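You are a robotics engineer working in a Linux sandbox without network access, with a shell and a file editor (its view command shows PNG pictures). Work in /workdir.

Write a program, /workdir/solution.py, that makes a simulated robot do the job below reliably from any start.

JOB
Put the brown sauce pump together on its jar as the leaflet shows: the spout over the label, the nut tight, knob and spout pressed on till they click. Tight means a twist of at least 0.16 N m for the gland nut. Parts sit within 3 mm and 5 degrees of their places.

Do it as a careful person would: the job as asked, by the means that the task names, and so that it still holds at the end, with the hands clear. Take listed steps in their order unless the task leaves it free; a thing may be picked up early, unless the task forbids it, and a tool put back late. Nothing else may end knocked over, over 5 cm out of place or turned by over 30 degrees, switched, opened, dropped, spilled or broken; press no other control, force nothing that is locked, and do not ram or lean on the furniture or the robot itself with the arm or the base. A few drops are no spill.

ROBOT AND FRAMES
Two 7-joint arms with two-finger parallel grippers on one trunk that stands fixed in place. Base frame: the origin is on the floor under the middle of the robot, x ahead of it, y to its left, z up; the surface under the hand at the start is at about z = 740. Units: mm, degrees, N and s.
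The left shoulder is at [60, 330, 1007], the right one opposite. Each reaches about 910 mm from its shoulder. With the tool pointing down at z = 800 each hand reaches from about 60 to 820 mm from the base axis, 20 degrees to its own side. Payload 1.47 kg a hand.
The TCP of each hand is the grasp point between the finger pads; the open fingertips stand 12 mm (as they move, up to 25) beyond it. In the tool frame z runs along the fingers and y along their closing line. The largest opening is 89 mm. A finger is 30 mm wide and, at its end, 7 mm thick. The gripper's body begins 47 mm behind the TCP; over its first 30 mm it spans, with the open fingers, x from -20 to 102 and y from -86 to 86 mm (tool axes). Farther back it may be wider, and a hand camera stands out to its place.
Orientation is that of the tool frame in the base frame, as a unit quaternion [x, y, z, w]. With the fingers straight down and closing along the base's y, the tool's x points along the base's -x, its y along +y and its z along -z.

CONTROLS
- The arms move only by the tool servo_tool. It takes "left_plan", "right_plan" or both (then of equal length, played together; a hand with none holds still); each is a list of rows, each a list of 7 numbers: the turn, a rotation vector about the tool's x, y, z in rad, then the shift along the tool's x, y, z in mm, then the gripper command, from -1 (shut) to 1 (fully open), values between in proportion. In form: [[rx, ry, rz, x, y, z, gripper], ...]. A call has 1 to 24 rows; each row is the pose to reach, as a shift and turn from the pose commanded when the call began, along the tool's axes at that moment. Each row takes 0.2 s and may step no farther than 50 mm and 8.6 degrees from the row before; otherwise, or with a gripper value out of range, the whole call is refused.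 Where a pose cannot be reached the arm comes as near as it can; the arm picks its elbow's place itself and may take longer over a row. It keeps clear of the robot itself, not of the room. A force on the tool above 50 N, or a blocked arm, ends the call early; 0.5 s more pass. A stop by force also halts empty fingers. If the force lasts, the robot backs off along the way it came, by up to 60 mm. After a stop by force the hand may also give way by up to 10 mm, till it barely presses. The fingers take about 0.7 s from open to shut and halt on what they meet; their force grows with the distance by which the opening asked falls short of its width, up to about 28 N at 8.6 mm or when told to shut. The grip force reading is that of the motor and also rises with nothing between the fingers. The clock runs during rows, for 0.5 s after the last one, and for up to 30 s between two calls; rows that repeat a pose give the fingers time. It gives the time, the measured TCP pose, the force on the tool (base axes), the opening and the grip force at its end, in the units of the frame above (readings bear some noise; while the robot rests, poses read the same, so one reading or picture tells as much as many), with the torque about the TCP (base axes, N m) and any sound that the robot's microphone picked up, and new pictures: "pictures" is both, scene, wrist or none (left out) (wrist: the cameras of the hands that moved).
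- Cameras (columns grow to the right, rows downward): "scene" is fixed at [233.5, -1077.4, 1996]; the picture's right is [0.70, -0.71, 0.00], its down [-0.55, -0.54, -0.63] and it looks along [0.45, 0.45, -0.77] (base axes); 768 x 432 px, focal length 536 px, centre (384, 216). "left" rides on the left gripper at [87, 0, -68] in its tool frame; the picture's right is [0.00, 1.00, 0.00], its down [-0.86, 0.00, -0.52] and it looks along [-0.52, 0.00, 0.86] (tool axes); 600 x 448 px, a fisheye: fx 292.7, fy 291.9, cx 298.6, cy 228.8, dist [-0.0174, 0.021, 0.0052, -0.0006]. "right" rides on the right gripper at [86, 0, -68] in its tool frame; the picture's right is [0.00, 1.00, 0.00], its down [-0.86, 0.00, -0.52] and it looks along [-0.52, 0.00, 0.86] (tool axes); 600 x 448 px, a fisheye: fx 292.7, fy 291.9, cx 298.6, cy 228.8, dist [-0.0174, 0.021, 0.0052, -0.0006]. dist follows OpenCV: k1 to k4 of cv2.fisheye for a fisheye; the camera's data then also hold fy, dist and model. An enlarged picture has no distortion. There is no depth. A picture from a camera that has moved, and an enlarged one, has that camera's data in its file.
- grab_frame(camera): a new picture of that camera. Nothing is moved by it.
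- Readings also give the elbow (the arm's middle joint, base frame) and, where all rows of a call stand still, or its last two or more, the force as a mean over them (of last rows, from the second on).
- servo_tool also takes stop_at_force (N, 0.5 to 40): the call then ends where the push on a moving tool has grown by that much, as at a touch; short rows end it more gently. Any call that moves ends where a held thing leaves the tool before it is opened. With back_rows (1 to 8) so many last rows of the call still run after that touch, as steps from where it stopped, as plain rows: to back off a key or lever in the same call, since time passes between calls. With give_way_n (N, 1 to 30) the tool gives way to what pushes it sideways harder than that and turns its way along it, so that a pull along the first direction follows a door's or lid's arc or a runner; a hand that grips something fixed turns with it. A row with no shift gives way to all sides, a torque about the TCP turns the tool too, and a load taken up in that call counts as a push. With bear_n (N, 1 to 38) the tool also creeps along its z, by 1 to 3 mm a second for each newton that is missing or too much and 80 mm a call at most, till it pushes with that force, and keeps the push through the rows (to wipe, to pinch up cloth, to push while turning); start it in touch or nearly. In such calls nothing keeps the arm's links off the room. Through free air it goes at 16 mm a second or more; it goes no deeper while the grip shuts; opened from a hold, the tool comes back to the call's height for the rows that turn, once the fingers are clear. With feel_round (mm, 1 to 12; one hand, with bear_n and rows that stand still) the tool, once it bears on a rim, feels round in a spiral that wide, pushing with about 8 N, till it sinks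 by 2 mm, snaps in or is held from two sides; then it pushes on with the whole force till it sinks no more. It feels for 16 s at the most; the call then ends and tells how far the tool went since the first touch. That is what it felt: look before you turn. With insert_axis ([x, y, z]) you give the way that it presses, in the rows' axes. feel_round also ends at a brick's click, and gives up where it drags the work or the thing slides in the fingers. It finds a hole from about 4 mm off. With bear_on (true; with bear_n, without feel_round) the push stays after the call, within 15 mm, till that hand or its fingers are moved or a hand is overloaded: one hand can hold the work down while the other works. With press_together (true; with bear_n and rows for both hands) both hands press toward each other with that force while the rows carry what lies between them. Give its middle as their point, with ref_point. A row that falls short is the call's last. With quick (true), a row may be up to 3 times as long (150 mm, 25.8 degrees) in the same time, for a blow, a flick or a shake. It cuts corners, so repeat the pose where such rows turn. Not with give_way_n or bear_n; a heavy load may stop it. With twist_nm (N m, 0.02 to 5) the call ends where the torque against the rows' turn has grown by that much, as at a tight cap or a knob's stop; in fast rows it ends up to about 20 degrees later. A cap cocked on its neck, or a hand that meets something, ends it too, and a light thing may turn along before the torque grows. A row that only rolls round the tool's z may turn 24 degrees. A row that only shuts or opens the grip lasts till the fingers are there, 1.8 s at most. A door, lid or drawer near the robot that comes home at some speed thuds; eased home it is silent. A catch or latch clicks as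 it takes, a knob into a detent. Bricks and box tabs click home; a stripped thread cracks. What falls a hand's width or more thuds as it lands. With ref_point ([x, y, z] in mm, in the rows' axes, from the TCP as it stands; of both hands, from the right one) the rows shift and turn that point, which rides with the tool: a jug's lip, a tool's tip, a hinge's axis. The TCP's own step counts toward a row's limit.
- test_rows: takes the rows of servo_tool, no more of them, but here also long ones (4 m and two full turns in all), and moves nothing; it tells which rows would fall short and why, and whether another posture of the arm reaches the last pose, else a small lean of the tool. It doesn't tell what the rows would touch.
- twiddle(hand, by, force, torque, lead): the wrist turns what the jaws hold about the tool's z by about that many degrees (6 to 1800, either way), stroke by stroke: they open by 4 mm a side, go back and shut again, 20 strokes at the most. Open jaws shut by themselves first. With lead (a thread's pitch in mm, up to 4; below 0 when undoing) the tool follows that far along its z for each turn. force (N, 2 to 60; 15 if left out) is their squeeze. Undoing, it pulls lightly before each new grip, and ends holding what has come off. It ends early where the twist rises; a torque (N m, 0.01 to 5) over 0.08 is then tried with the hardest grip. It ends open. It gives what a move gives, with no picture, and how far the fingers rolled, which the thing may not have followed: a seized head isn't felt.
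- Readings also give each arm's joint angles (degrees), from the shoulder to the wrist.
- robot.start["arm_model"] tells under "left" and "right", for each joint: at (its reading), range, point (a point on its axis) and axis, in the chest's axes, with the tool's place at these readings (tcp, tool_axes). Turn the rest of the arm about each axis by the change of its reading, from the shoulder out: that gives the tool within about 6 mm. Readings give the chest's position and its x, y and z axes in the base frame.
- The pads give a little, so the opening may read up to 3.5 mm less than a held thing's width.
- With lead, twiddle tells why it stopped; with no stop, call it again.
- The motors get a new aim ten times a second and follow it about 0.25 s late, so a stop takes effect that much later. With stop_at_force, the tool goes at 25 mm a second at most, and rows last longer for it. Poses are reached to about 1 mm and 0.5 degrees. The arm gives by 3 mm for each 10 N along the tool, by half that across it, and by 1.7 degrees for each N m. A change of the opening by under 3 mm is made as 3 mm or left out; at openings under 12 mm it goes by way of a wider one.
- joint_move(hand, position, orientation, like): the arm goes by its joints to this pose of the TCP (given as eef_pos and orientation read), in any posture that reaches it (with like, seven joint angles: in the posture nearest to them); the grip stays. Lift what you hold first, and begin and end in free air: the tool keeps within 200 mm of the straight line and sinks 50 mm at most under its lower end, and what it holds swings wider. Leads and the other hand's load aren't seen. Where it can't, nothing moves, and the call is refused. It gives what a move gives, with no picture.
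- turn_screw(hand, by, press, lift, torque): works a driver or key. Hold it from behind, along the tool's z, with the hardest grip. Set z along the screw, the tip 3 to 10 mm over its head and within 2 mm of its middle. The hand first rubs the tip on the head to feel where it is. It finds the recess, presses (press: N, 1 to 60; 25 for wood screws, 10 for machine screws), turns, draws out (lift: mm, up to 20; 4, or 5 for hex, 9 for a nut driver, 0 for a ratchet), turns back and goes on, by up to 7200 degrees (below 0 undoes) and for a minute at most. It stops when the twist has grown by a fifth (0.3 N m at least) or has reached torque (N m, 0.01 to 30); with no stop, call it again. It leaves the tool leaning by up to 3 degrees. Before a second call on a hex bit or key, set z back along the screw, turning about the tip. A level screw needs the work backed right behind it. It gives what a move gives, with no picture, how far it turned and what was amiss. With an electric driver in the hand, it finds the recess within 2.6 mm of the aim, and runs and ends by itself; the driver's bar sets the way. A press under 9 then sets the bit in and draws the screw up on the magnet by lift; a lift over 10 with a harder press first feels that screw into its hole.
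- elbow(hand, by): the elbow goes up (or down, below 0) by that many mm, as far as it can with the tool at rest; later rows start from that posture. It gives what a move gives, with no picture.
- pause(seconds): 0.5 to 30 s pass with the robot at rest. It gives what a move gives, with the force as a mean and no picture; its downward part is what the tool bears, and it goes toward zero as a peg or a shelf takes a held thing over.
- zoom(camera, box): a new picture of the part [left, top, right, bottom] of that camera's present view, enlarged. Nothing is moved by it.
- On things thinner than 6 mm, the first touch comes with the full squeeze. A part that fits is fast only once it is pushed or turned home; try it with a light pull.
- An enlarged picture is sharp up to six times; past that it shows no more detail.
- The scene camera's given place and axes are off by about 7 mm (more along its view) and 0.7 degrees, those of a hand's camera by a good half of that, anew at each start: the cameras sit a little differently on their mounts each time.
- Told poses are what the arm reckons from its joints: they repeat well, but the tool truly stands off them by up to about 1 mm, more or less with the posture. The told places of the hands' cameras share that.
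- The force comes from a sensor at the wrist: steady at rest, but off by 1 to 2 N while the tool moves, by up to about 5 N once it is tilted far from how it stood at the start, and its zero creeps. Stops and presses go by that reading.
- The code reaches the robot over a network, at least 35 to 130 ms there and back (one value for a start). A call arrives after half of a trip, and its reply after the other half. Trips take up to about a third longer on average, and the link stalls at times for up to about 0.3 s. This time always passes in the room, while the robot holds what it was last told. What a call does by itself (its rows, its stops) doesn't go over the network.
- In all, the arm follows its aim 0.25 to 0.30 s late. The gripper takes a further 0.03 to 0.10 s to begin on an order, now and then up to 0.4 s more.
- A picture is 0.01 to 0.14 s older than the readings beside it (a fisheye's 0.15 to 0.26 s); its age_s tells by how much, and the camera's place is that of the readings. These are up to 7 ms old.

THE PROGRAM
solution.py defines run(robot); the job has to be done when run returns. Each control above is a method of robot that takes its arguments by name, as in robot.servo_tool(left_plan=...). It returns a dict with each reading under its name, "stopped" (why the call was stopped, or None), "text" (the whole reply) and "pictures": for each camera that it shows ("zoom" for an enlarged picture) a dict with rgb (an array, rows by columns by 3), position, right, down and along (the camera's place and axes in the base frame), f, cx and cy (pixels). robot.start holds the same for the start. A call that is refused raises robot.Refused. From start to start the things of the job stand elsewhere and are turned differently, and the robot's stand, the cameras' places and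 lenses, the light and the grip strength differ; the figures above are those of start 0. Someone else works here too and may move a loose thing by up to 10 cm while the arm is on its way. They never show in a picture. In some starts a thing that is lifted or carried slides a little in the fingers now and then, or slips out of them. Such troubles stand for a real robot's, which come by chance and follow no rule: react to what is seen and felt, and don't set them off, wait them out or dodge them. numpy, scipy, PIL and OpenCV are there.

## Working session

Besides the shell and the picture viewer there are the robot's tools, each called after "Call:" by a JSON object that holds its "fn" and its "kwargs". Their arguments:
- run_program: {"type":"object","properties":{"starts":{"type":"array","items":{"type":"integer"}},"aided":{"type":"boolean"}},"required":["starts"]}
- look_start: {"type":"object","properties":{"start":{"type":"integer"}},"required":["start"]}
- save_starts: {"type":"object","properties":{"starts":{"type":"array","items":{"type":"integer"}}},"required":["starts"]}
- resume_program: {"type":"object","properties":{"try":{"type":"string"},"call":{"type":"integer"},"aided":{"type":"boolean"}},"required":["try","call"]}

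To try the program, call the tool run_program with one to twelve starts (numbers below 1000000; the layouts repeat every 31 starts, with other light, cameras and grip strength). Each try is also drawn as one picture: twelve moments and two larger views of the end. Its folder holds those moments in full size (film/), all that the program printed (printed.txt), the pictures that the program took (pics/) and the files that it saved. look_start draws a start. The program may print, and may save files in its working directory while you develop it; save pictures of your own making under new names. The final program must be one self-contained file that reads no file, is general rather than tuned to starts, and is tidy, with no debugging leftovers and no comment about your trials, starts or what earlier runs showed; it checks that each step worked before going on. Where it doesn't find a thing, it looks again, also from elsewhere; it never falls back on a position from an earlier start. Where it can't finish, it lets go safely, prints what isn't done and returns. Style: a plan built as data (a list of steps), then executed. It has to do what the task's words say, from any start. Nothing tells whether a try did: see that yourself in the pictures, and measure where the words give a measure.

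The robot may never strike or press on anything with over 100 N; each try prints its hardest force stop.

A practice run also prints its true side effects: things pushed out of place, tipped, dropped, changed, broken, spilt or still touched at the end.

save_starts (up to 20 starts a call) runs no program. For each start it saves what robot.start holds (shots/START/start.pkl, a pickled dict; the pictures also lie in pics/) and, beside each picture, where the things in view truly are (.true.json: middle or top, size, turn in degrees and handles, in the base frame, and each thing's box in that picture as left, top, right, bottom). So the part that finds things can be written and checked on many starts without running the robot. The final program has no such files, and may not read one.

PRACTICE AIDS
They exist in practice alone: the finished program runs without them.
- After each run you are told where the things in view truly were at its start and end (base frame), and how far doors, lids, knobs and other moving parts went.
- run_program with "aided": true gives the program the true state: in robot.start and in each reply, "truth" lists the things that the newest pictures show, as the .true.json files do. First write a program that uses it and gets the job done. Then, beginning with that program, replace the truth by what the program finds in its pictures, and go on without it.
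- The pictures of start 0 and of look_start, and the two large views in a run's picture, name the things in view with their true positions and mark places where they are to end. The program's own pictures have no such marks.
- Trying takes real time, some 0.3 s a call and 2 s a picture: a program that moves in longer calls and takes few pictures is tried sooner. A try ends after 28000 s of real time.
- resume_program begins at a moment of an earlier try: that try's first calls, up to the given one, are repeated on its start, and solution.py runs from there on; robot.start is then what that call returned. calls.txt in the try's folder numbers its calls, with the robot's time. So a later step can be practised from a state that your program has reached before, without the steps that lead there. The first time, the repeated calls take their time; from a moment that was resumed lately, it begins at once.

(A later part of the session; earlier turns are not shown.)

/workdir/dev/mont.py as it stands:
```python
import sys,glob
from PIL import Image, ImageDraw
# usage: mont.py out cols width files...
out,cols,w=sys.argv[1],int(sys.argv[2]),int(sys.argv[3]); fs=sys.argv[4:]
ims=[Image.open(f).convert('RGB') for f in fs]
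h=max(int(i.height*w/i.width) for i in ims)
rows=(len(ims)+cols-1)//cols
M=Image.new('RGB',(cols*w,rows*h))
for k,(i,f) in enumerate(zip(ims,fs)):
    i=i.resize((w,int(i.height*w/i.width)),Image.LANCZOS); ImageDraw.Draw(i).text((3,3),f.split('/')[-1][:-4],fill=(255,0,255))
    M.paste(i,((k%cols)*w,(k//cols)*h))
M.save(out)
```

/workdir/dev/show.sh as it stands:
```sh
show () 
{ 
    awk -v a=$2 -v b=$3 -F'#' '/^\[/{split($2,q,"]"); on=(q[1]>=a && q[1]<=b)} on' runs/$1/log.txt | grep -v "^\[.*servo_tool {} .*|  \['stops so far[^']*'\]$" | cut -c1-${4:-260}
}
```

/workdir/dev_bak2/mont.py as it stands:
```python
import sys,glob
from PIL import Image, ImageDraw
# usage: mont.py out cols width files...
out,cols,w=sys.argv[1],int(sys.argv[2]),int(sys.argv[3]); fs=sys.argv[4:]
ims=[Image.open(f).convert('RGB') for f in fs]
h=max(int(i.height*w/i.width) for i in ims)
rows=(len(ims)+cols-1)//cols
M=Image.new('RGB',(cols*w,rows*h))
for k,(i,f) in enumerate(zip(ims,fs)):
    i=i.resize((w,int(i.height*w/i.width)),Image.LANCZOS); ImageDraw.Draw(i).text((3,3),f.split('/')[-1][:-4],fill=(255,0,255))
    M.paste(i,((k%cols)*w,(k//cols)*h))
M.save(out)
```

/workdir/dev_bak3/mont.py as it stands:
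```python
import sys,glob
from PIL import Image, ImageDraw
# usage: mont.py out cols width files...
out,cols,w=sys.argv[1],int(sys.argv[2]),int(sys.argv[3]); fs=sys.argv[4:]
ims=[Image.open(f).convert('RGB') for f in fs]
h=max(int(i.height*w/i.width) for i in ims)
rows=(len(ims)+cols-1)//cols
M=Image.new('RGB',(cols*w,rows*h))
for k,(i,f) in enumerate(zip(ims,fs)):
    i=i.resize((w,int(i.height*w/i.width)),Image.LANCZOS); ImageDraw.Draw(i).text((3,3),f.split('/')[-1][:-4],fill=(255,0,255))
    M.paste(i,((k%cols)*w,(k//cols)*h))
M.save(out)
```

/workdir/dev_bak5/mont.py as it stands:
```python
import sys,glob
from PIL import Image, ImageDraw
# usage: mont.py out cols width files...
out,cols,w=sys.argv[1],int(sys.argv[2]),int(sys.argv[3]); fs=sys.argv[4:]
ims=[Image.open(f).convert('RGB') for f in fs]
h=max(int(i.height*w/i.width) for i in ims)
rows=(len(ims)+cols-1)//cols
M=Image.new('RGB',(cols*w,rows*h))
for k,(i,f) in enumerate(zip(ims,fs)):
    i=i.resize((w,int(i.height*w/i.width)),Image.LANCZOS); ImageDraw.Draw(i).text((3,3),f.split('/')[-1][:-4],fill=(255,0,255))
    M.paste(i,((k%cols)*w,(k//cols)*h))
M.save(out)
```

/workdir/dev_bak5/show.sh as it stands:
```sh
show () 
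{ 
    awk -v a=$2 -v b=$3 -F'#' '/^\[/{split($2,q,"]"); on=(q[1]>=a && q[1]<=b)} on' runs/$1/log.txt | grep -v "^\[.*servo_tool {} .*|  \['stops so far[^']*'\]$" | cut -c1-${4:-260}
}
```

```bash
cd /workdir; for s in 100 105 106 80 103; do python3 dev/sm.py 046 $s | grep -v "lies_in_barrel\|drop the ball in the barrel | held" | cut -c1-190 | awk '!/does not go in/ || ++n<3' | head -42; done; grep -h press_home runs/046_*/log.txt | cut -c1-90 | head -24
```

```text
##### 046_start100
[260 #169] !! SETBACK the fingers missed the seal
[260 #170] put the seal in the neck | WORLD spring [626.0, -153.0] z[760.0, 820.0] yaw -91.0 tilt 0 -> [636.0, -149.0] z[760.0, 820.0] yaw -93.0 tilt 0
[260 #170] put the seal in the neck | WORLD plunger [716.0, -155.0] z[746.0, 845.0] yaw -91.0 tilt 0 -> [726.0, -154.0] z[746.0, 845.0] yaw -93.0 tilt 0
[260 #170] put the seal in the neck | WORLD guide [527.0, -96.0] z[760.0, 776.0] yaw -91.0 tilt 0 -> [539.0, -89.0] z[760.0, 776.0] yaw -93.0 tilt 0
[260 #170] put the seal in the neck | WORLD nut [603.0, -48.0] z[760.0, 800.0] yaw -91.0 tilt 0 -> [617.0, -43.0] z[760.0, 800.0] yaw -93.0 tilt 0
[260 #170] put the seal in the neck | WORLD knob [531.0, -164.0] z[760.0, 788.0] yaw -91.0 tilt 0 -> [541.0, -157.0] z[760.0, 788.0] yaw -93.0 tilt 0
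[260 #170] put the seal in the neck | WORLD spout [691.0, -44.0] z[739.0, 829.0] yaw -91.0 tilt 9 -> [706.0, -43.0] z[739.0, 829.0] yaw -93.0 tilt 9
[260 #170] put the seal in the neck | WORLD peg [627.0, -98.0] z[740.0, 782.0] yaw -91.0 tilt 0 -> [639.0, -94.0] z[740.0, 782.0] yaw -93.0 tilt 0
[307 #196]    examine v20 seal at [543. -20. 765.] -> none [543.9 -19.3 761.9] tilt 16 sup 0.08 n 764 TRUE [539.0, -49.0, 765.0] tilt 0 1s
[334 #213]    examine v22 seal at [538. -49. 765.] -> OK [538.4 -48.4 765.2] tilt 0 sup 0.99 n 778 TRUE [539.0, -49.0, 765.0] tilt 0 5s
[378 #242] !! SETBACK the seal does not sit in its place
[417 #268]    examine v30 seal at [398. 36. 857.] -> OK [398.8 36.3 855.3] tilt 15 sup 0.98 n 774 TRUE [399.0, 36.0, 856.0] tilt 15 8s
[417 #268]    side_grip left yaw 71 hold [-0. -0. 27.5] lean 0 -> 15
[451 #285] !! SETBACK the fingers missed the seal
[486 #310]    examine v34 seal at [398. 36. 855.] -> OK [397.9 35.8 855.5] tilt 10 sup 0.98 n 779 TRUE [398.0, 36.0, 856.0] tilt 10 8s
[486 #310]    side_grip left yaw 74 hold [ 0. 0. 27.4] lean 0 -> 10
[513 #322] !! SETBACK the fingers missed the seal
[549 #347]    examine v38 seal at [398. 36. 855.] -> OK [397.8 35.1 851.4] tilt 0 sup 0.98 n 712 TRUE [398.0, 35.0, 852.0] tilt 0 8s
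[769 #503] stand the plunger on the spring | held v58 0.66 tilt 0
[850 #569] slide the guide down the rod | WORLD plunger [395.0, 35.0] z[823.0, 924.0] yaw -94.0 tilt 4 -> [398.0, 34.0] z[824.0, 923.0] yaw -94.0 tilt 0
[874 #581] set the nut on the neck | held v70 0.48 tilt 0
[1078 #797] !! SETBACK the gland nut does not go in
[1291 #1020] !! SETBACK the gland nut does not go in
[1355 #1054]    examine v129 gland nut at [ 370. -160. 760.] -> OK [ 370.2 -159.9 760.2] tilt 0 sup 0.89 n 1188 TRUE [370.0, -160.0, 760.0] tilt 0 10s
[1387 #1063] set the nut on the neck | held v130 0.59 tilt 1
[1907 #1583]    examine v189 gland nut at [ 340. -190. 760.] -> OK [ 339.7 -190.1 760. ] tilt 0 sup 0.90 n 1185 TRUE [340.0, -190.0, 760.0] tilt 0 12s
[2456 #2104]    examine v249 gland nut at [ 370. -160. 760.] -> OK [ 369.7 -159.4 760. ] tilt 0 sup 0.92 n 1182 TRUE [370.0, -159.0, 760.0] tilt 0 13s
[3010 #2613]    examine v309 gland nut at [ 370. -160. 759.] -> OK [ 370.1 -159.6 760. ] tilt 0 sup 0.90 n 1186 TRUE [370.0, -160.0, 760.0] tilt 0 11s
[3530 #3118] END
   touches barrel:1 spring:2
##### 046_start105
[261 #161] put the seal in the neck | .  {} p [394.9, 36.3, 911.1] F [0.2, 0.1, 0.3]  w 0.0 | stopped in row 2 (right hand): the held thing left the tool; the commanded pose is now the measu
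[299 #187]    examine v22 seal at [396. 36. 854.] -> OK [396.2 36.8 852. ] tilt 0 sup 0.99 n 734 TRUE [397.0, 37.0, 852.0] tilt 0 7s
[364 #230] !! SETBACK the barrel does not sit in its place
[402 #256]    examine v33 barrel at [397. 37. 817.] -> OK [397.6 37.8 816.8] tilt 0 sup 0.71 n 952 TRUE [399.0, 37.0, 815.0] tilt 0 17s
[874 #538] END
   touches barrel:1 spring:1
##### 046_start106
[699 #471] press the spout in | .  {} p [627.8, -106.2, 873.2] F [-1.1, 0.0, 0.3]  w 0.0 | stopped in row 5 (right hand): the held thing left the tool; the commanded pose is now the measured
[756 #501]    examine v62 spout at [ 654. -119. 768.] -> OK [ 655.1 -118.3 768.4] tilt 96 sup 0.65 n 990 TRUE [655.0, -119.0, 768.0] tilt 96 22s
[756 #501]    side_grip right yaw -132 hold [-0. -0. 19.3] lean 0 -> 0
[850 #541]    examine v66 spout at [613. 103. 749.] -> OK [611.4 99.7 747.5] tilt 97 sup 0.72 n 945 TRUE [611.0, 100.0, 748.0] tilt 96 21s
[850 #541]    side_grip left yaw 33 hold [11. 0. 22.5] lean -28 -> 69
[901 #552] press the spout in | held v67 0.30 tilt 7
[950 #574] press the spout in | held v70 0.84 tilt 3
[968 #585] press the spout in | held v71 0.84 tilt 4
[986 #596] press the spout in | held v72 0.84 tilt 4
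[1003 #607] press the spout in | held v73 0.85 tilt 4
[1020 #617] press the spout in | held v74 0.83 tilt 3
[1038 #628] press the spout in | held v75 0.84 tilt 3
[1055 #638] press the spout in | held v76 0.84 tilt 3
[1073 #649] press the spout in | held v77 0.87 tilt 3
[1083 #660] press the spout in | held v78 0.85 tilt 3
[1097 #666] press the spout in | held v79 0.83 tilt 3
[1111 #673] press the spout in | held v80 0.87 tilt 3
[1118 #681] press the spout in | held v81 0.82 tilt 3
[1135 #692] press the spout in | held v82 0.82 tilt 3
[1149 #697] press the spout in | held v83 0.85 tilt 3
[1166 #708] press the spout in | held v84 0.85 tilt 3
[1181 #719] press the spout in | held v85 0.82 tilt 3
[1198 #732] press the spout in | held v87 0.85 tilt 4
[1206 #742] press the spout in | held v88 0.86 tilt 3
[1216 #753] press the spout in | held v89 0.87 tilt 4
[1225 #764] press the spout in | held v90 0.84 tilt 4
[1239 #775] press the spout in | held v91 0.86 tilt 4
[1247 #784] press the spout in | held v92 0.86 tilt 4
[1251 #789] press the spout in | held v93 0.85 tilt 4
[1266 #800] press the spout in | held v94 0.84 tilt 4
[1266 #800] !! SETBACK the spout does not go in
[1341 #835]    examine v98 spout at [338. 284. 746.] -> OK [337. 282.9 748.4] tilt 96 sup 0.78 n 944 TRUE [336.0, 283.0, 748.0] tilt 96 14s
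[1341 #835]    side_grip left yaw 32 hold [11. -0. 20.4] lean -21 -> 75
[1421 #870]    examine v102 spout at [328. 249. 749.] -> OK [329.3 249.5 748.4] tilt 96 sup 0.73 n 945 TRUE [329.0, 250.0, 748.0] tilt 96 15s
[1421 #870]    side_grip left yaw 30 hold [11. 0. 20.4] lean -21 -> 75
[1505 #911]    examine v106 spout at [329. 251. 749.] -> OK [328.5 249.2 748.4] tilt 96 sup 0.74 n 944 TRUE [328.0, 250.0, 748.0] tilt 96 17s
[1505 #911]    side_grip left yaw 30 hold [11. 0. 20.4] lean -21 -> 75
[1591 #952]    examine v110 spout at [328. 248. 749.] -> OK [329.2 249.2 748.4] tilt 96 sup 0.69 n 945 TRUE [328.0, 249.0, 748.0] tilt 96 17s
[1591 #952]    side_grip left yaw 30 hold [11. -0. 20.4] lean -21 -> 75
[1672 #987]    examine v114 spout at [329. 248. 748.] -> OK [328.9 248.9 748.2] tilt 96 sup 0.77 n 945 TRUE [328.0, 249.0, 748.0] tilt 96 16s
[1672 #987]    side_grip left yaw 30 hold [11. 0. 20.6] lean -21 -> 75
##### 046_start80
[524 #373] set the nut on the neck | .  {} p [550.2, -86.6, 865.4] F [0.0, -0.4, 0.2]  w 0.0 | stopped in row 4 (right hand): the held thing left the tool; the commanded pose is now the meas
[574 #401]    examine v49 gland nut at [550. -90. 780.] -> OK [550.5 -86.9 780. ] tilt 0 sup 0.88 n 1186 TRUE [550.0, -87.0, 780.0] tilt 0 16s
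[859 #538] END
   touches spring:2
##### 046_start103
[94 #65] !! SETBACK the fingers missed the jar
[246 #160] lay the lid on the jar | held v17 0.82 tilt 3
[422 #297] put the spring in the barrel | .  {} p [620.4, -164.0, 879.8] F [0.6, 0.3, 0.1]  w 0.0 | stopped in row 8 (right hand): the held thing left the tool; the commanded pose is now the
[469 #329]    examine v40 spring at [ 635. -181. 790.] -> OK [ 634.9 -178.7 789.5] tilt 0 sup 0.78 n 627 TRUE [635.0, -178.0, 790.0] tilt 0 5s
[853 #550] press the spout in | held v73 0.90 tilt 4
[884 #574] END
   touches lid:1 barrel:1 guide:4
[694 #451]    press_home True F [-0.9 -2.9 12.6] foot [418.6  37.  909.8]
[768 #505]    press_home True F [-2.9 -4.4 16.3] foot [356.9  36.7 839.8]
[768 #505]    press_home True F [-1.2 -2.3 17. ] foot [419.5  36.2 910.8]
[826 #540]    press_home True F [-2.  -1.8 15.2] foot [356.9  36.9 840.3]
[812 #530]    press_home True F [-2.7 -2.  18.1] foot [417.7  36.8 910.6]
[870 #565]    press_home True F [-2.2 -3.3 16.4] foot [355.2  35.9 839.4]
[657 #404]    press_home True F [-1.7 -2.6 15.6] foot [417.8  37.2 911.1]
[715 #442]    press_home True F [-3.2 -3.6 16.8] foot [355.7  36.3 840. ]
[798 #488]    press_home True F [-3.1 -3.8 21.3] foot [396.6  36.5 911.6]
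[860 #529]    press_home True F [-2.6 -2.4 17.7] foot [335.   35.  840.7]
[674 #454]    press_home True F [-2.2 -3.3 16.9] foot [417.7  38.9 911.1]
[2144 #1189]    press_home True F [-3.7  1.3 16.4] foot [355.9  36.9 839.2]
[694 #419]    press_home True F [-1.  -2.6 16. ] foot [397.6  46.2 910.8]
[755 #458]    press_home True F [-3.1 -1.2 15.7] foot [335.   45.2 839.9]
[774 #479]    press_home True F [-1.1 -3.2 15.1] foot [397.2  68.1 910.7]
[844 #529]    press_home True F [-1.1 -2.8 14.8] foot [334.9  67.3 835.1]
[671 #439]    press_home True F [-1.  -1.2 16. ] foot [416.3  38.4 910.7]
[729 #480]    press_home True F [-2.9 -3.6 16. ] foot [353.5  37.9 839.8]
[732 #452]    press_home True F [-2.1 -3.1 19.7] foot [415.8  35.8 910.5]
[790 #487]    press_home True F [-2.4 -3.7 14.3] foot [353.4  34.1 839.8]
[702 #444]    press_home True F [-2.2 -3.2 18.5] foot [408.   87.8 910.6]
[764 #485]    press_home True F [-2.4 -4.7 17.5] foot [346.1  85.1 839.9]
```

```bash
cd /workdir; . dev/show.sh; show 046_start100 500 612 200 | grep -v sweep | cut -c1-190; python3 dev/mont.py /tmp/m.png 4 400 $(ls runs/046_start100/v0{58,60,62,64,65,68,70,72}_*.jpg)
```

```text
[769 #503]    v58 see_held plunger sup 0.66 n 153 p [  1.6  -0.1 102.9] yaw 73.1 d [ 1.3  0.3 -0. ] [ 0.  1. -0.] TRUE [398.0, 35.0] z[915.0, 1014.0] yaw -94.0 tilt 0
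[769 #503]    v58 see_held plunger sup 0.88 n 161 p [  0.9  -0.1 106.7] yaw 73.1 d [0.7 0.3 3.8] [0.  0.1 0. ] TRUE [398.0, 35.0] z[915.0, 1014.0] yaw -94.0 tilt 0
[771 #505]    v59 recognise lid sup 0.84 n 338 p [375.3  36.  827.4] yaw -91.4 d [-0.1 -0.  -0.5] [ 0.   0.  -0.2] TRUE [376.0, 36.0] z[827.0, 855.0] yaw -91.0 tilt 0
[771 #505]    v59 recognise lid sup 0.34 n 355 p [375.   32.9 827.6] yaw -95.3 d [ 1.   1.4 -0.3] [0. 0. 2.] TRUE [376.0, 36.0] z[827.0, 855.0] yaw -91.0 tilt 0
[772 #507]    v60 see_host barrel sup 0.96 n 221 p [396.8  34.7 758.2] yaw -91.4 d [-0.2 -0.3  0. ] [0. 0. 0.] TRUE [397.0, 35.0] z[758.0, 873.0] yaw 10.0 tilt 0
[784 #517]    enter probe [0. 0. 0.] mouth [396.8  34.7 873.2] foot [396.9  35.  865.2] F [ 0.4 -0.3 -1. ]
[787 #518]    let_go foot [397.1  34.6 824.2] F [-0.1 -0.5  2.3]
[788 #519]    open_to 28 -> w 27.6 sq 0.0 p [397.3  34.3 929.1] F [ 0.4 -0.1 -0.3]
[792 #523]    v61 confirm plunger sup 0.52 n 125 p [395.7  34.5 824.5] yaw -91.4 d [-1.1 -0.2  0. ] [-0.5  1.7 -0. ] TRUE [395.0, 35.0] z[823.0, 924.0] yaw -94.0 tilt 4
[796 #526]    v62 confirm plunger sup 0.86 n 124 p [397.5  34.8 824.5] yaw -91.3 d [ 0.7  0.1 -0. ] [-1.  -3.6 -0. ] TRUE [395.0, 35.0] z[823.0, 924.0] yaw -94.0 tilt 4
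[796 #527]   WORLD plunger [726.0, -154.0] z[746.0, 845.0] yaw -93.0 tilt 0 -> [395.0, 35.0] z[823.0, 924.0] yaw -94.0 tilt 4
[796 #527] == slide the guide down the rod
[800 #530]    v63 recognise guide sup 0.98 n 118 p [539.  -89.3 760. ] yaw -3.1 d [0.4 0.3 0. ] [0. 0. 0.] TRUE [539.0, -89.0] z[760.0, 776.0] yaw -93.0 tilt 0
[800 #530]    v63 recognise guide sup 0.44 n 118 p [541.3 -90.2 760. ] yaw -3.1 d [-0.4  0.5  0. ] [0. 0. 0.] TRUE [539.0, -89.0] z[760.0, 776.0] yaw -93.0 tilt 0
[810 #538]    open_to 0 -> w 24.4 sq 25.4 p [539.6 -89.4 793.7] F [ 0.3 -0.1  1.1]
[810 #538]    close_on right rod guide w 24.4 yaw -20 lean 0 reach 184 err [ 0.6 -0.1  0.3] F [ 0.3 -0.1  1.1] J [  29.   26.   -3.  112.    2.   41. -135.]
[822 #543]    v64 see_held guide sup 0.94 n 109 p [-0.2 -0.1 33.7] yaw -17.0 d [-0.6  0.1  0. ] [0. 0. 0.] TRUE [392.0, 37.0] z[967.0, 983.0] yaw -93.0 tilt 0
[824 #545]    v65 recognise lid sup 0.83 n 345 p [375.4  35.8 827.7] yaw -91.2 d [ 0.1 -0.2  0.3] [0.  0.  0.2] TRUE [376.0, 36.0] z[827.0, 855.0] yaw -91.0 tilt 0
[824 #545]    v65 recognise lid sup 0.32 n 382 p [375.1  39.3 827.3] yaw -85.6 d [ 1.3 -1.1 -0.2] [ 0.   0.  -0.2] TRUE [376.0, 36.0] z[827.0, 855.0] yaw -91.0 tilt 0
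[825 #547]    v66 see_host plunger sup 0.89 n 114 p [397.4  34.1 824.7] yaw -91.2 d [-0.2 -0.6  0. ] [-0.3 -0.1  0. ] TRUE [395.0, 35.0] z[823.0, 924.0] yaw -94.0 tilt 4
[827 #549]    v67 see_host barrel sup 0.94 n 216 p [396.7  34.6 758.4] yaw -91.2 d [-0.1  0.   0. ] [0. 0. 0.] TRUE [397.0, 35.0] z[758.0, 873.0] yaw 10.0 tilt 0
[833 #553]    enter probe [0. 0. 0.] mouth [390.9  36.3 923.5] foot [391.3  36.3 916.1] F [ 0.4 -0.2 -0.3]
[844 #562]    enter probe [0. 0. 0.] mouth [396.7  34.6 873.4] foot [397.5  34.5 866.1] F [ 0.5  0.  -0.2]
[845 #563]    let_go foot [397.1  34.3 866.1] F [0.8 0.1 1.7]
[846 #564]    open_to 42 -> w 41.6 sq 0.1 p [396.7  34.1 898.7] F [0.3 0.  0. ]
[850 #568]    v68 confirm guide sup 0.99 n 83 p [397.   34.3 866.2] yaw -91.2 d [ 0.2 -0.3 -0. ] [0. 0. 0.] TRUE [397.0, 34.0] z[866.0, 882.0] yaw -92.0 tilt 0
[850 #569]   WORLD plunger [395.0, 35.0] z[823.0, 924.0] yaw -94.0 tilt 4 -> [398.0, 34.0] z[824.0, 923.0] yaw -94.0 tilt 0
[850 #569]   WORLD guide [539.0, -89.0] z[760.0, 776.0] yaw -93.0 tilt 0 -> [397.0, 34.0] z[866.0, 882.0] yaw -92.0 tilt 0
[850 #569] == set the nut on the neck
[854 #572]    v69 recognise nut sup 0.91 n 296 p [616.4 -43.  760. ] yaw -93.1 d [-0.4  0.1  0. ] [0. 0. 0.] TRUE [617.0, -43.0] z[760.0, 800.0] yaw -93.0 tilt 0
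[854 #572]    v69 recognise nut sup 0.89 n 296 p [616.3 -42.9 760. ] yaw -93.1 d [ 2.5 -0.8  0. ] [0. 0. 0.] TRUE [617.0, -43.0] z[760.0, 800.0] yaw -93.0 tilt 0
[862 #576]    open_to 0 -> w 48.4 sq 25.7 p [616.7 -43.  807.2] F [ 0.3 -0.1  0. ]
[862 #576]    close_on right gland nut w 48.4 yaw -20 lean 0 reach 93 err [ 0.3  0.  -0. ] F [ 0.3 -0.1  0. ] J [  29.   40.   -2.   86.    2.   53. -134.]
[874 #581]    v70 see_held nut sup 0.48 n 263 p [ 0.7 -0.1 47.2] yaw 73.3 d [ 0.3 -0.1  0. ] [0. 0. 0.] TRUE [394.0, 35.0] z[1001.0, 1042.0] yaw -95.0 tilt 0
[874 #581]    v70 see_held nut sup 0.92 n 276 p [-0.5  0.  49.7] yaw 73.3 d [-0.8  0.   2.5] [-0.  -0.9  0. ] TRUE [394.0, 35.0] z[1001.0, 1042.0] yaw -95.0 tilt 0
[874 #581]    v70 see_held nut sup 0.93 n 276 p [-0.5  0.  49.7] yaw 73.3 d [-0.8  0.1 -1.5] [-0.  -0.9  0. ] TRUE [394.0, 35.0] z[1001.0, 1042.0] yaw -95.0 tilt 0
[876 #583]    v71 recognise lid sup 0.83 n 356 p [375.5  36.  828. ] yaw -91.3 d [0.1 0.2 0.3] [ 0.   0.  -0.1] TRUE [376.0, 36.0] z[827.0, 855.0] yaw -91.0 tilt 0
[876 #583]    v71 recognise lid sup 0.35 n 380 p [375.3  38.6 829.2] yaw -87.3 d [ 1.4 -1.7  1.5] [ 0.  0. -2.] TRUE [376.0, 36.0] z[827.0, 855.0] yaw -91.0 tilt 0
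[878 #585]    v72 see_host plunger sup 0.62 n 78 p [397.6  34.4 825. ] yaw -91.3 d [0.1 0.2 0. ] [-0.  -1.2 -0. ] TRUE [398.0, 34.0] z[824.0, 923.0] yaw -94.0 tilt 0
[890 #595]      . touch [392.9, 36.2, 936.6] F [0.3, -0.5, 0.5] 
[892 #598]    v73 see_held nut sup 0.91 n 276 p [-0.5  0.  49.7] yaw 73.3 d [-0. -0.  0.] [0. 0. 0.] TRUE [392.0, 36.0] z[890.0, 931.0] yaw -95.0 tilt 1
[900 #606]      . touch [392.2, 36.0, 936.7] F [0.2, -0.1, 0.4] 
[902 #609]    v74 see_held nut sup 0.91 n 276 p [-0.5  0.  49.7] yaw 73.3 d [-0.  0. -0.] [0. 0. 0.] TRUE [391.0, 35.0] z[890.0, 931.0] yaw -95.0 tilt 1
```

View /tmp/m.png

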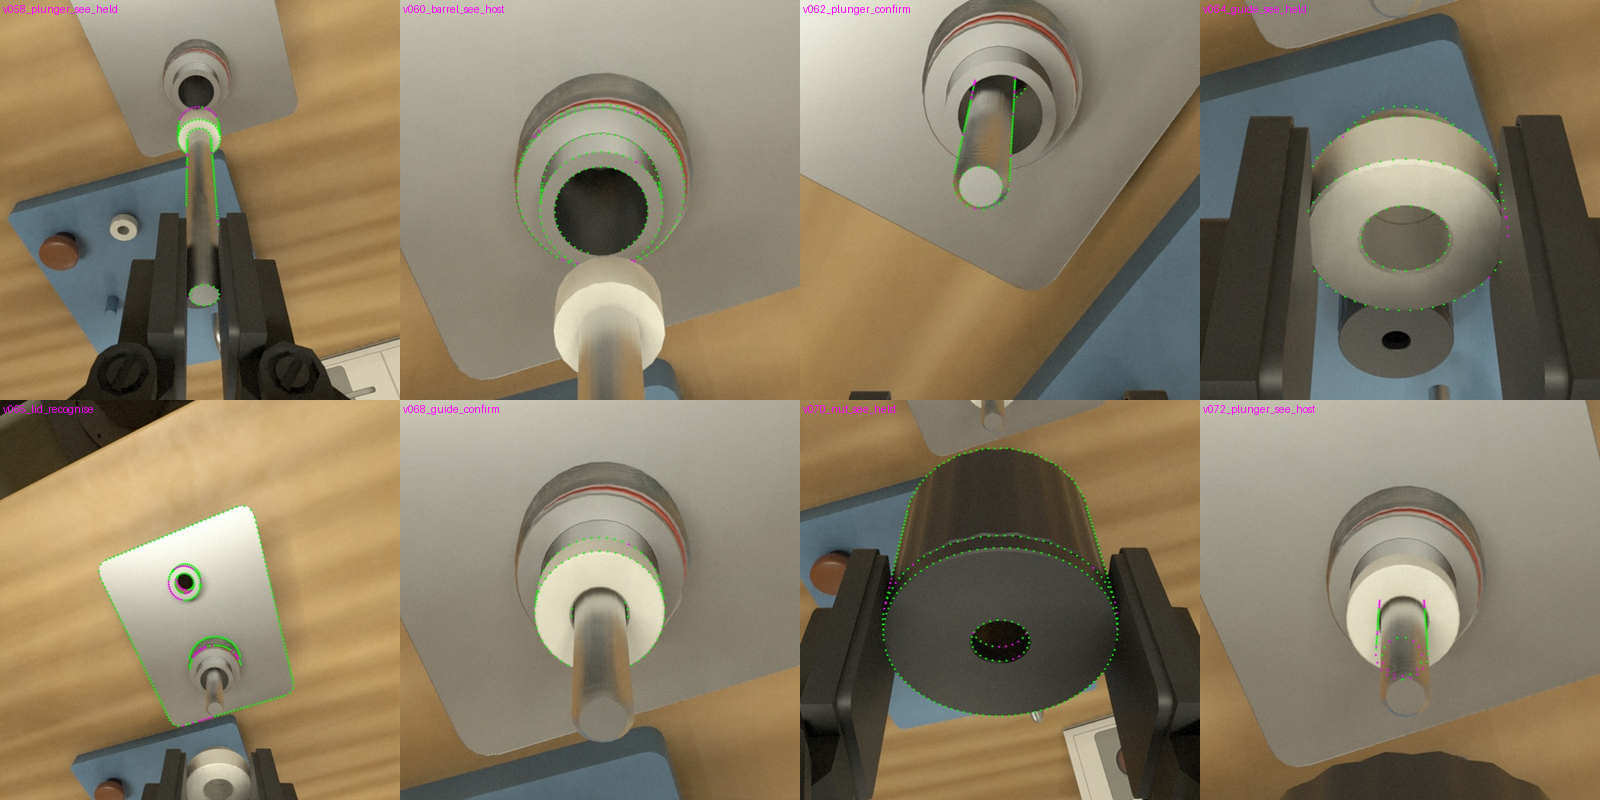

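```bash
cd /workdir; . dev/show.sh; show 046_start106 541 600 200 | grep -v "sweep\|recognise" | cut -c1-200; grep -n "see_held\|enter\|close_on" runs/046_start106/log.txt | tail -9 | cut -c1-200;  python3 dev/mont.py /tmp/m.png 3 520 $(ls runs/046_start106/v0{66,67,72}_*.jpg)
```

```text
[850 #541]    examine v66 spout at [613. 103. 749.] -> OK [611.4  99.7 747.5] tilt 97 sup 0.72 n 945 TRUE [611.0, 100.0, 748.0] tilt 96 21s
[850 #541]    side_grip left yaw 33 hold [11.   0.  22.5] lean -28 -> 69
[883 #546]    open_to 0 -> w 9.9 sq 28.1 p [621.4  68.1 773.1] F [-0.1 -0.4  3.5]
[883 #546]    close_on left spout w 9.9 yaw 33 lean 28 reach 156 err [ 0.7 -0.7  2.2] F [-0.1 -0.4  3.5] J [ 51.  40. -23. 104. -24.  28. -93.]
[901 #552]    v67 see_held spout sup 0.30 n 130 p [-30.5   1.8  41.8] yaw 178.4 d [-0.1  0.6  0.5] [-0.   1.  -2.1] TRUE [295.0, 36.0] z[918.0, 1002.0] yaw -84.0 tilt 7
[901 #552]    v67 see_held spout sup 0.37 n 123 p [-29.6   1.2  41.5] yaw 177.7 d [ 0.8 -0.1  0.3] [ 3.3  2.3 -2.8] TRUE [295.0, 36.0] z[918.0, 1002.0] yaw -84.0 tilt 7
[901 #552]    v67 see_held spout sup 0.39 n 132 p [-29.2   0.8  40.3] yaw 177.7 d [ 3.4 -0.4  1.8] [ 0.7  4.2 -0.7] TRUE [295.0, 36.0] z[918.0, 1002.0] yaw -84.0 tilt 7
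[901 #552]    v67 see_held spout sup 0.84 n 106 p [-28.9   0.8  47.5] yaw 177.2 d [-0.9 -0.5  3.6] [ 3.6  5.1 -3.4] TRUE [295.0, 36.0] z[918.0, 1002.0] yaw -84.0 tilt 7
[901 #552]    v67 see_held spout sup 0.84 n 121 p [-31.3   1.2  44.2] yaw 176.3 d [ 2.8 -0.   1.5] [ 8.6  6.7 -6.8] TRUE [295.0, 36.0] z[918.0, 1002.0] yaw -84.0 tilt 7
[901 #552]    v67 see_held spout sup 0.85 n 115 p [-32.    1.9  44.6] yaw 176.1 d [5.9 0.7 0.4] [ 3.   6.5 -4.5] TRUE [295.0, 36.0] z[918.0, 1002.0] yaw -84.0 tilt 7
[901 #552]    v67 see_held spout sup 0.86 n 120 p [-31.1   1.   44.2] yaw 176.3 d [ 0.4  0.2 -1. ] [ 4.7  1.7 -3.8] TRUE [295.0, 36.0] z[918.0, 1002.0] yaw -84.0 tilt 7
[901 #552]    v67 see_held spout sup 0.87 n 118 p [-31.6   1.6  44.5] yaw 176.1 d [-0.1  0.8 -0.7] [-0.7  1.7 -1.2] TRUE [295.0, 36.0] z[918.0, 1002.0] yaw -84.0 tilt 7
[932 #560]    v69 see_host lid sup 0.93 n 155 p [396.2  37.4 827.8] yaw -89.5 d [ 0.  -0.2  0. ] [0. 0. 0.] TRUE [396.0, 37.0] z[827.0, 855.0] yaw -89.0 tilt 0
[948 #571]      . touch [357.0, 62.1, 900.1] F [-0.3, -1.0, 0.5] 
[950 #574]    v70 see_held spout sup 0.84 n 104 p [-28.9   0.8  47.6] yaw 176.9 d [-0.   0.1  0.2] [ 0.   0.3 -0.3] TRUE [326.0, 38.0] z[853.0, 933.0] yaw -90.0 tilt 3
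[950 #574]    v70 see_held spout sup 0.91 n 115 p [-31.2   1.6  44.5] yaw 176.1 d [ 0.5  0.9 -0.3] [ 4.2  2.  -4.1] TRUE [326.0, 38.0] z[853.0, 933.0] yaw -90.0 tilt 3
[966 #582]      . touch [357.5, 61.0, 899.7] F [-0.2, -1.0, 0.9] 
[968 #585]    v71 see_held spout sup 0.84 n 104 p [-28.8   0.7  47.7] yaw 177.0 d [ 0.1 -0.   0.2] [ 0.   0.4 -0.2] TRUE [325.0, 37.0] z[853.0, 933.0] yaw -90.0 tilt 4
[968 #585]    v71 see_held spout sup 0.87 n 107 p [-30.5   3.6  48.7] yaw 175.4 d [-1.6  2.8  1.2] [-2.1 -0.2 -1.9] TRUE [325.0, 37.0] z[853.0, 933.0] yaw -90.0 tilt 4
[968 #585]    v71 see_held spout sup 0.88 n 120 p [-33.4   1.4  46.4] yaw 176.2 d [ 5.   0.4 -2.7] [-0.7  1.8 -1.2] TRUE [325.0, 37.0] z[853.0, 933.0] yaw -90.0 tilt 4
[984 #593]      . touch [357.4, 62.6, 899.4] F [-0.1, -1.0, 0.7] 
[986 #596]    v72 see_held spout sup 0.84 n 104 p [-28.8   0.7  47.7] yaw 177.0 d [ 0.1 -0.   0.2] [ 0.   0.4 -0.2] TRUE [325.0, 39.0] z[853.0, 933.0] yaw -90.0 tilt 4
[986 #596]    v72 see_held spout sup 0.91 n 118 p [-31.7   2.   44.6] yaw 175.8 d [-0.1  1.3 -0.2] [ 3.7  1.6 -4.3] TRUE [325.0, 39.0] z[853.0, 933.0] yaw -90.0 tilt 4
440:[1852 #1069]    v123 see_held spout sup 0.30 n 189 p [-35.9   1.   28.8] yaw 179.6 d [-1.2  1.2 -1.1] [ 2.6 -4.5 -1.6] TRUE [325.0, 25.0] z[850.0, 922.0] yaw -88.0 tilt 42
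441:[1852 #1069]    v123 see_held spout sup 0.31 n 187 p [-35.5   0.8  28.8] yaw 179.7 d [-0.8  1.  -1.1] [-1.  -3.4 -0.6] TRUE [325.0, 25.0] z[850.0, 922.0] yaw -88.0 tilt 42
442:[1852 #1069]    v123 see_held spout sup 0.31 n 194 p [-43.4   1.7  34.5] yaw 175.8 d [-4.8  2.   3.5] [-1.7 -3.4 -3. ] TRUE [325.0, 25.0] z[850.0, 922.0] yaw -88.0 tilt 42
459:[1988 #1123]    close_on right spout w 11.5 yaw -100 lean 0 reach 377 err [ 0.1 -0.5 -0.4] F [-0.5  0.   0.7] J [ 56.   2. -22. 155.   2.  24. -47.]
472:[2089 #1164]    close_on left spout w 9.9 yaw 32 lean 28 reach 156 err [ 0.5 -0.5  2. ] F [-0.2 -1.4  4.1] J [ 44.  38. -16. 104. -33.  31. -88.]
473:[2107 #1170]    v134 see_held spout sup 0.37 n 125 p [-29.5   1.2  41.4] yaw 179.0 d [0.8 0.4 1. ] [-0.   2.  -1.4] TRUE [295.0, 37.0] z[918.0, 1001.0] yaw -88.0 tilt 7
474:[2107 #1170]    v134 see_held spout sup 0.86 n 118 p [-31.1   1.1  44.2] yaw 177.6 d [-3.   0.3  1.3] [ 5.4  1.6 -5.6] TRUE [295.0, 37.0] z[918.0, 1001.0] yaw -88.0 tilt 7
475:[2107 #1170]    v134 see_held spout sup 0.90 n 115 p [-31.7   1.7  44.5] yaw 177.6 d [-3.7  0.9  1.6] [ 0.   1.5 -2.9] TRUE [295.0, 37.0] z[918.0, 1001.0] yaw -88.0 tilt 7
480:[2138 #1183]    enter probe [ 0.1 -0.   0. ] mouth [355.6  37.4 851.8] foot [355.6  37.  844.9] F [-0.2 -1.8 -0.2]
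```

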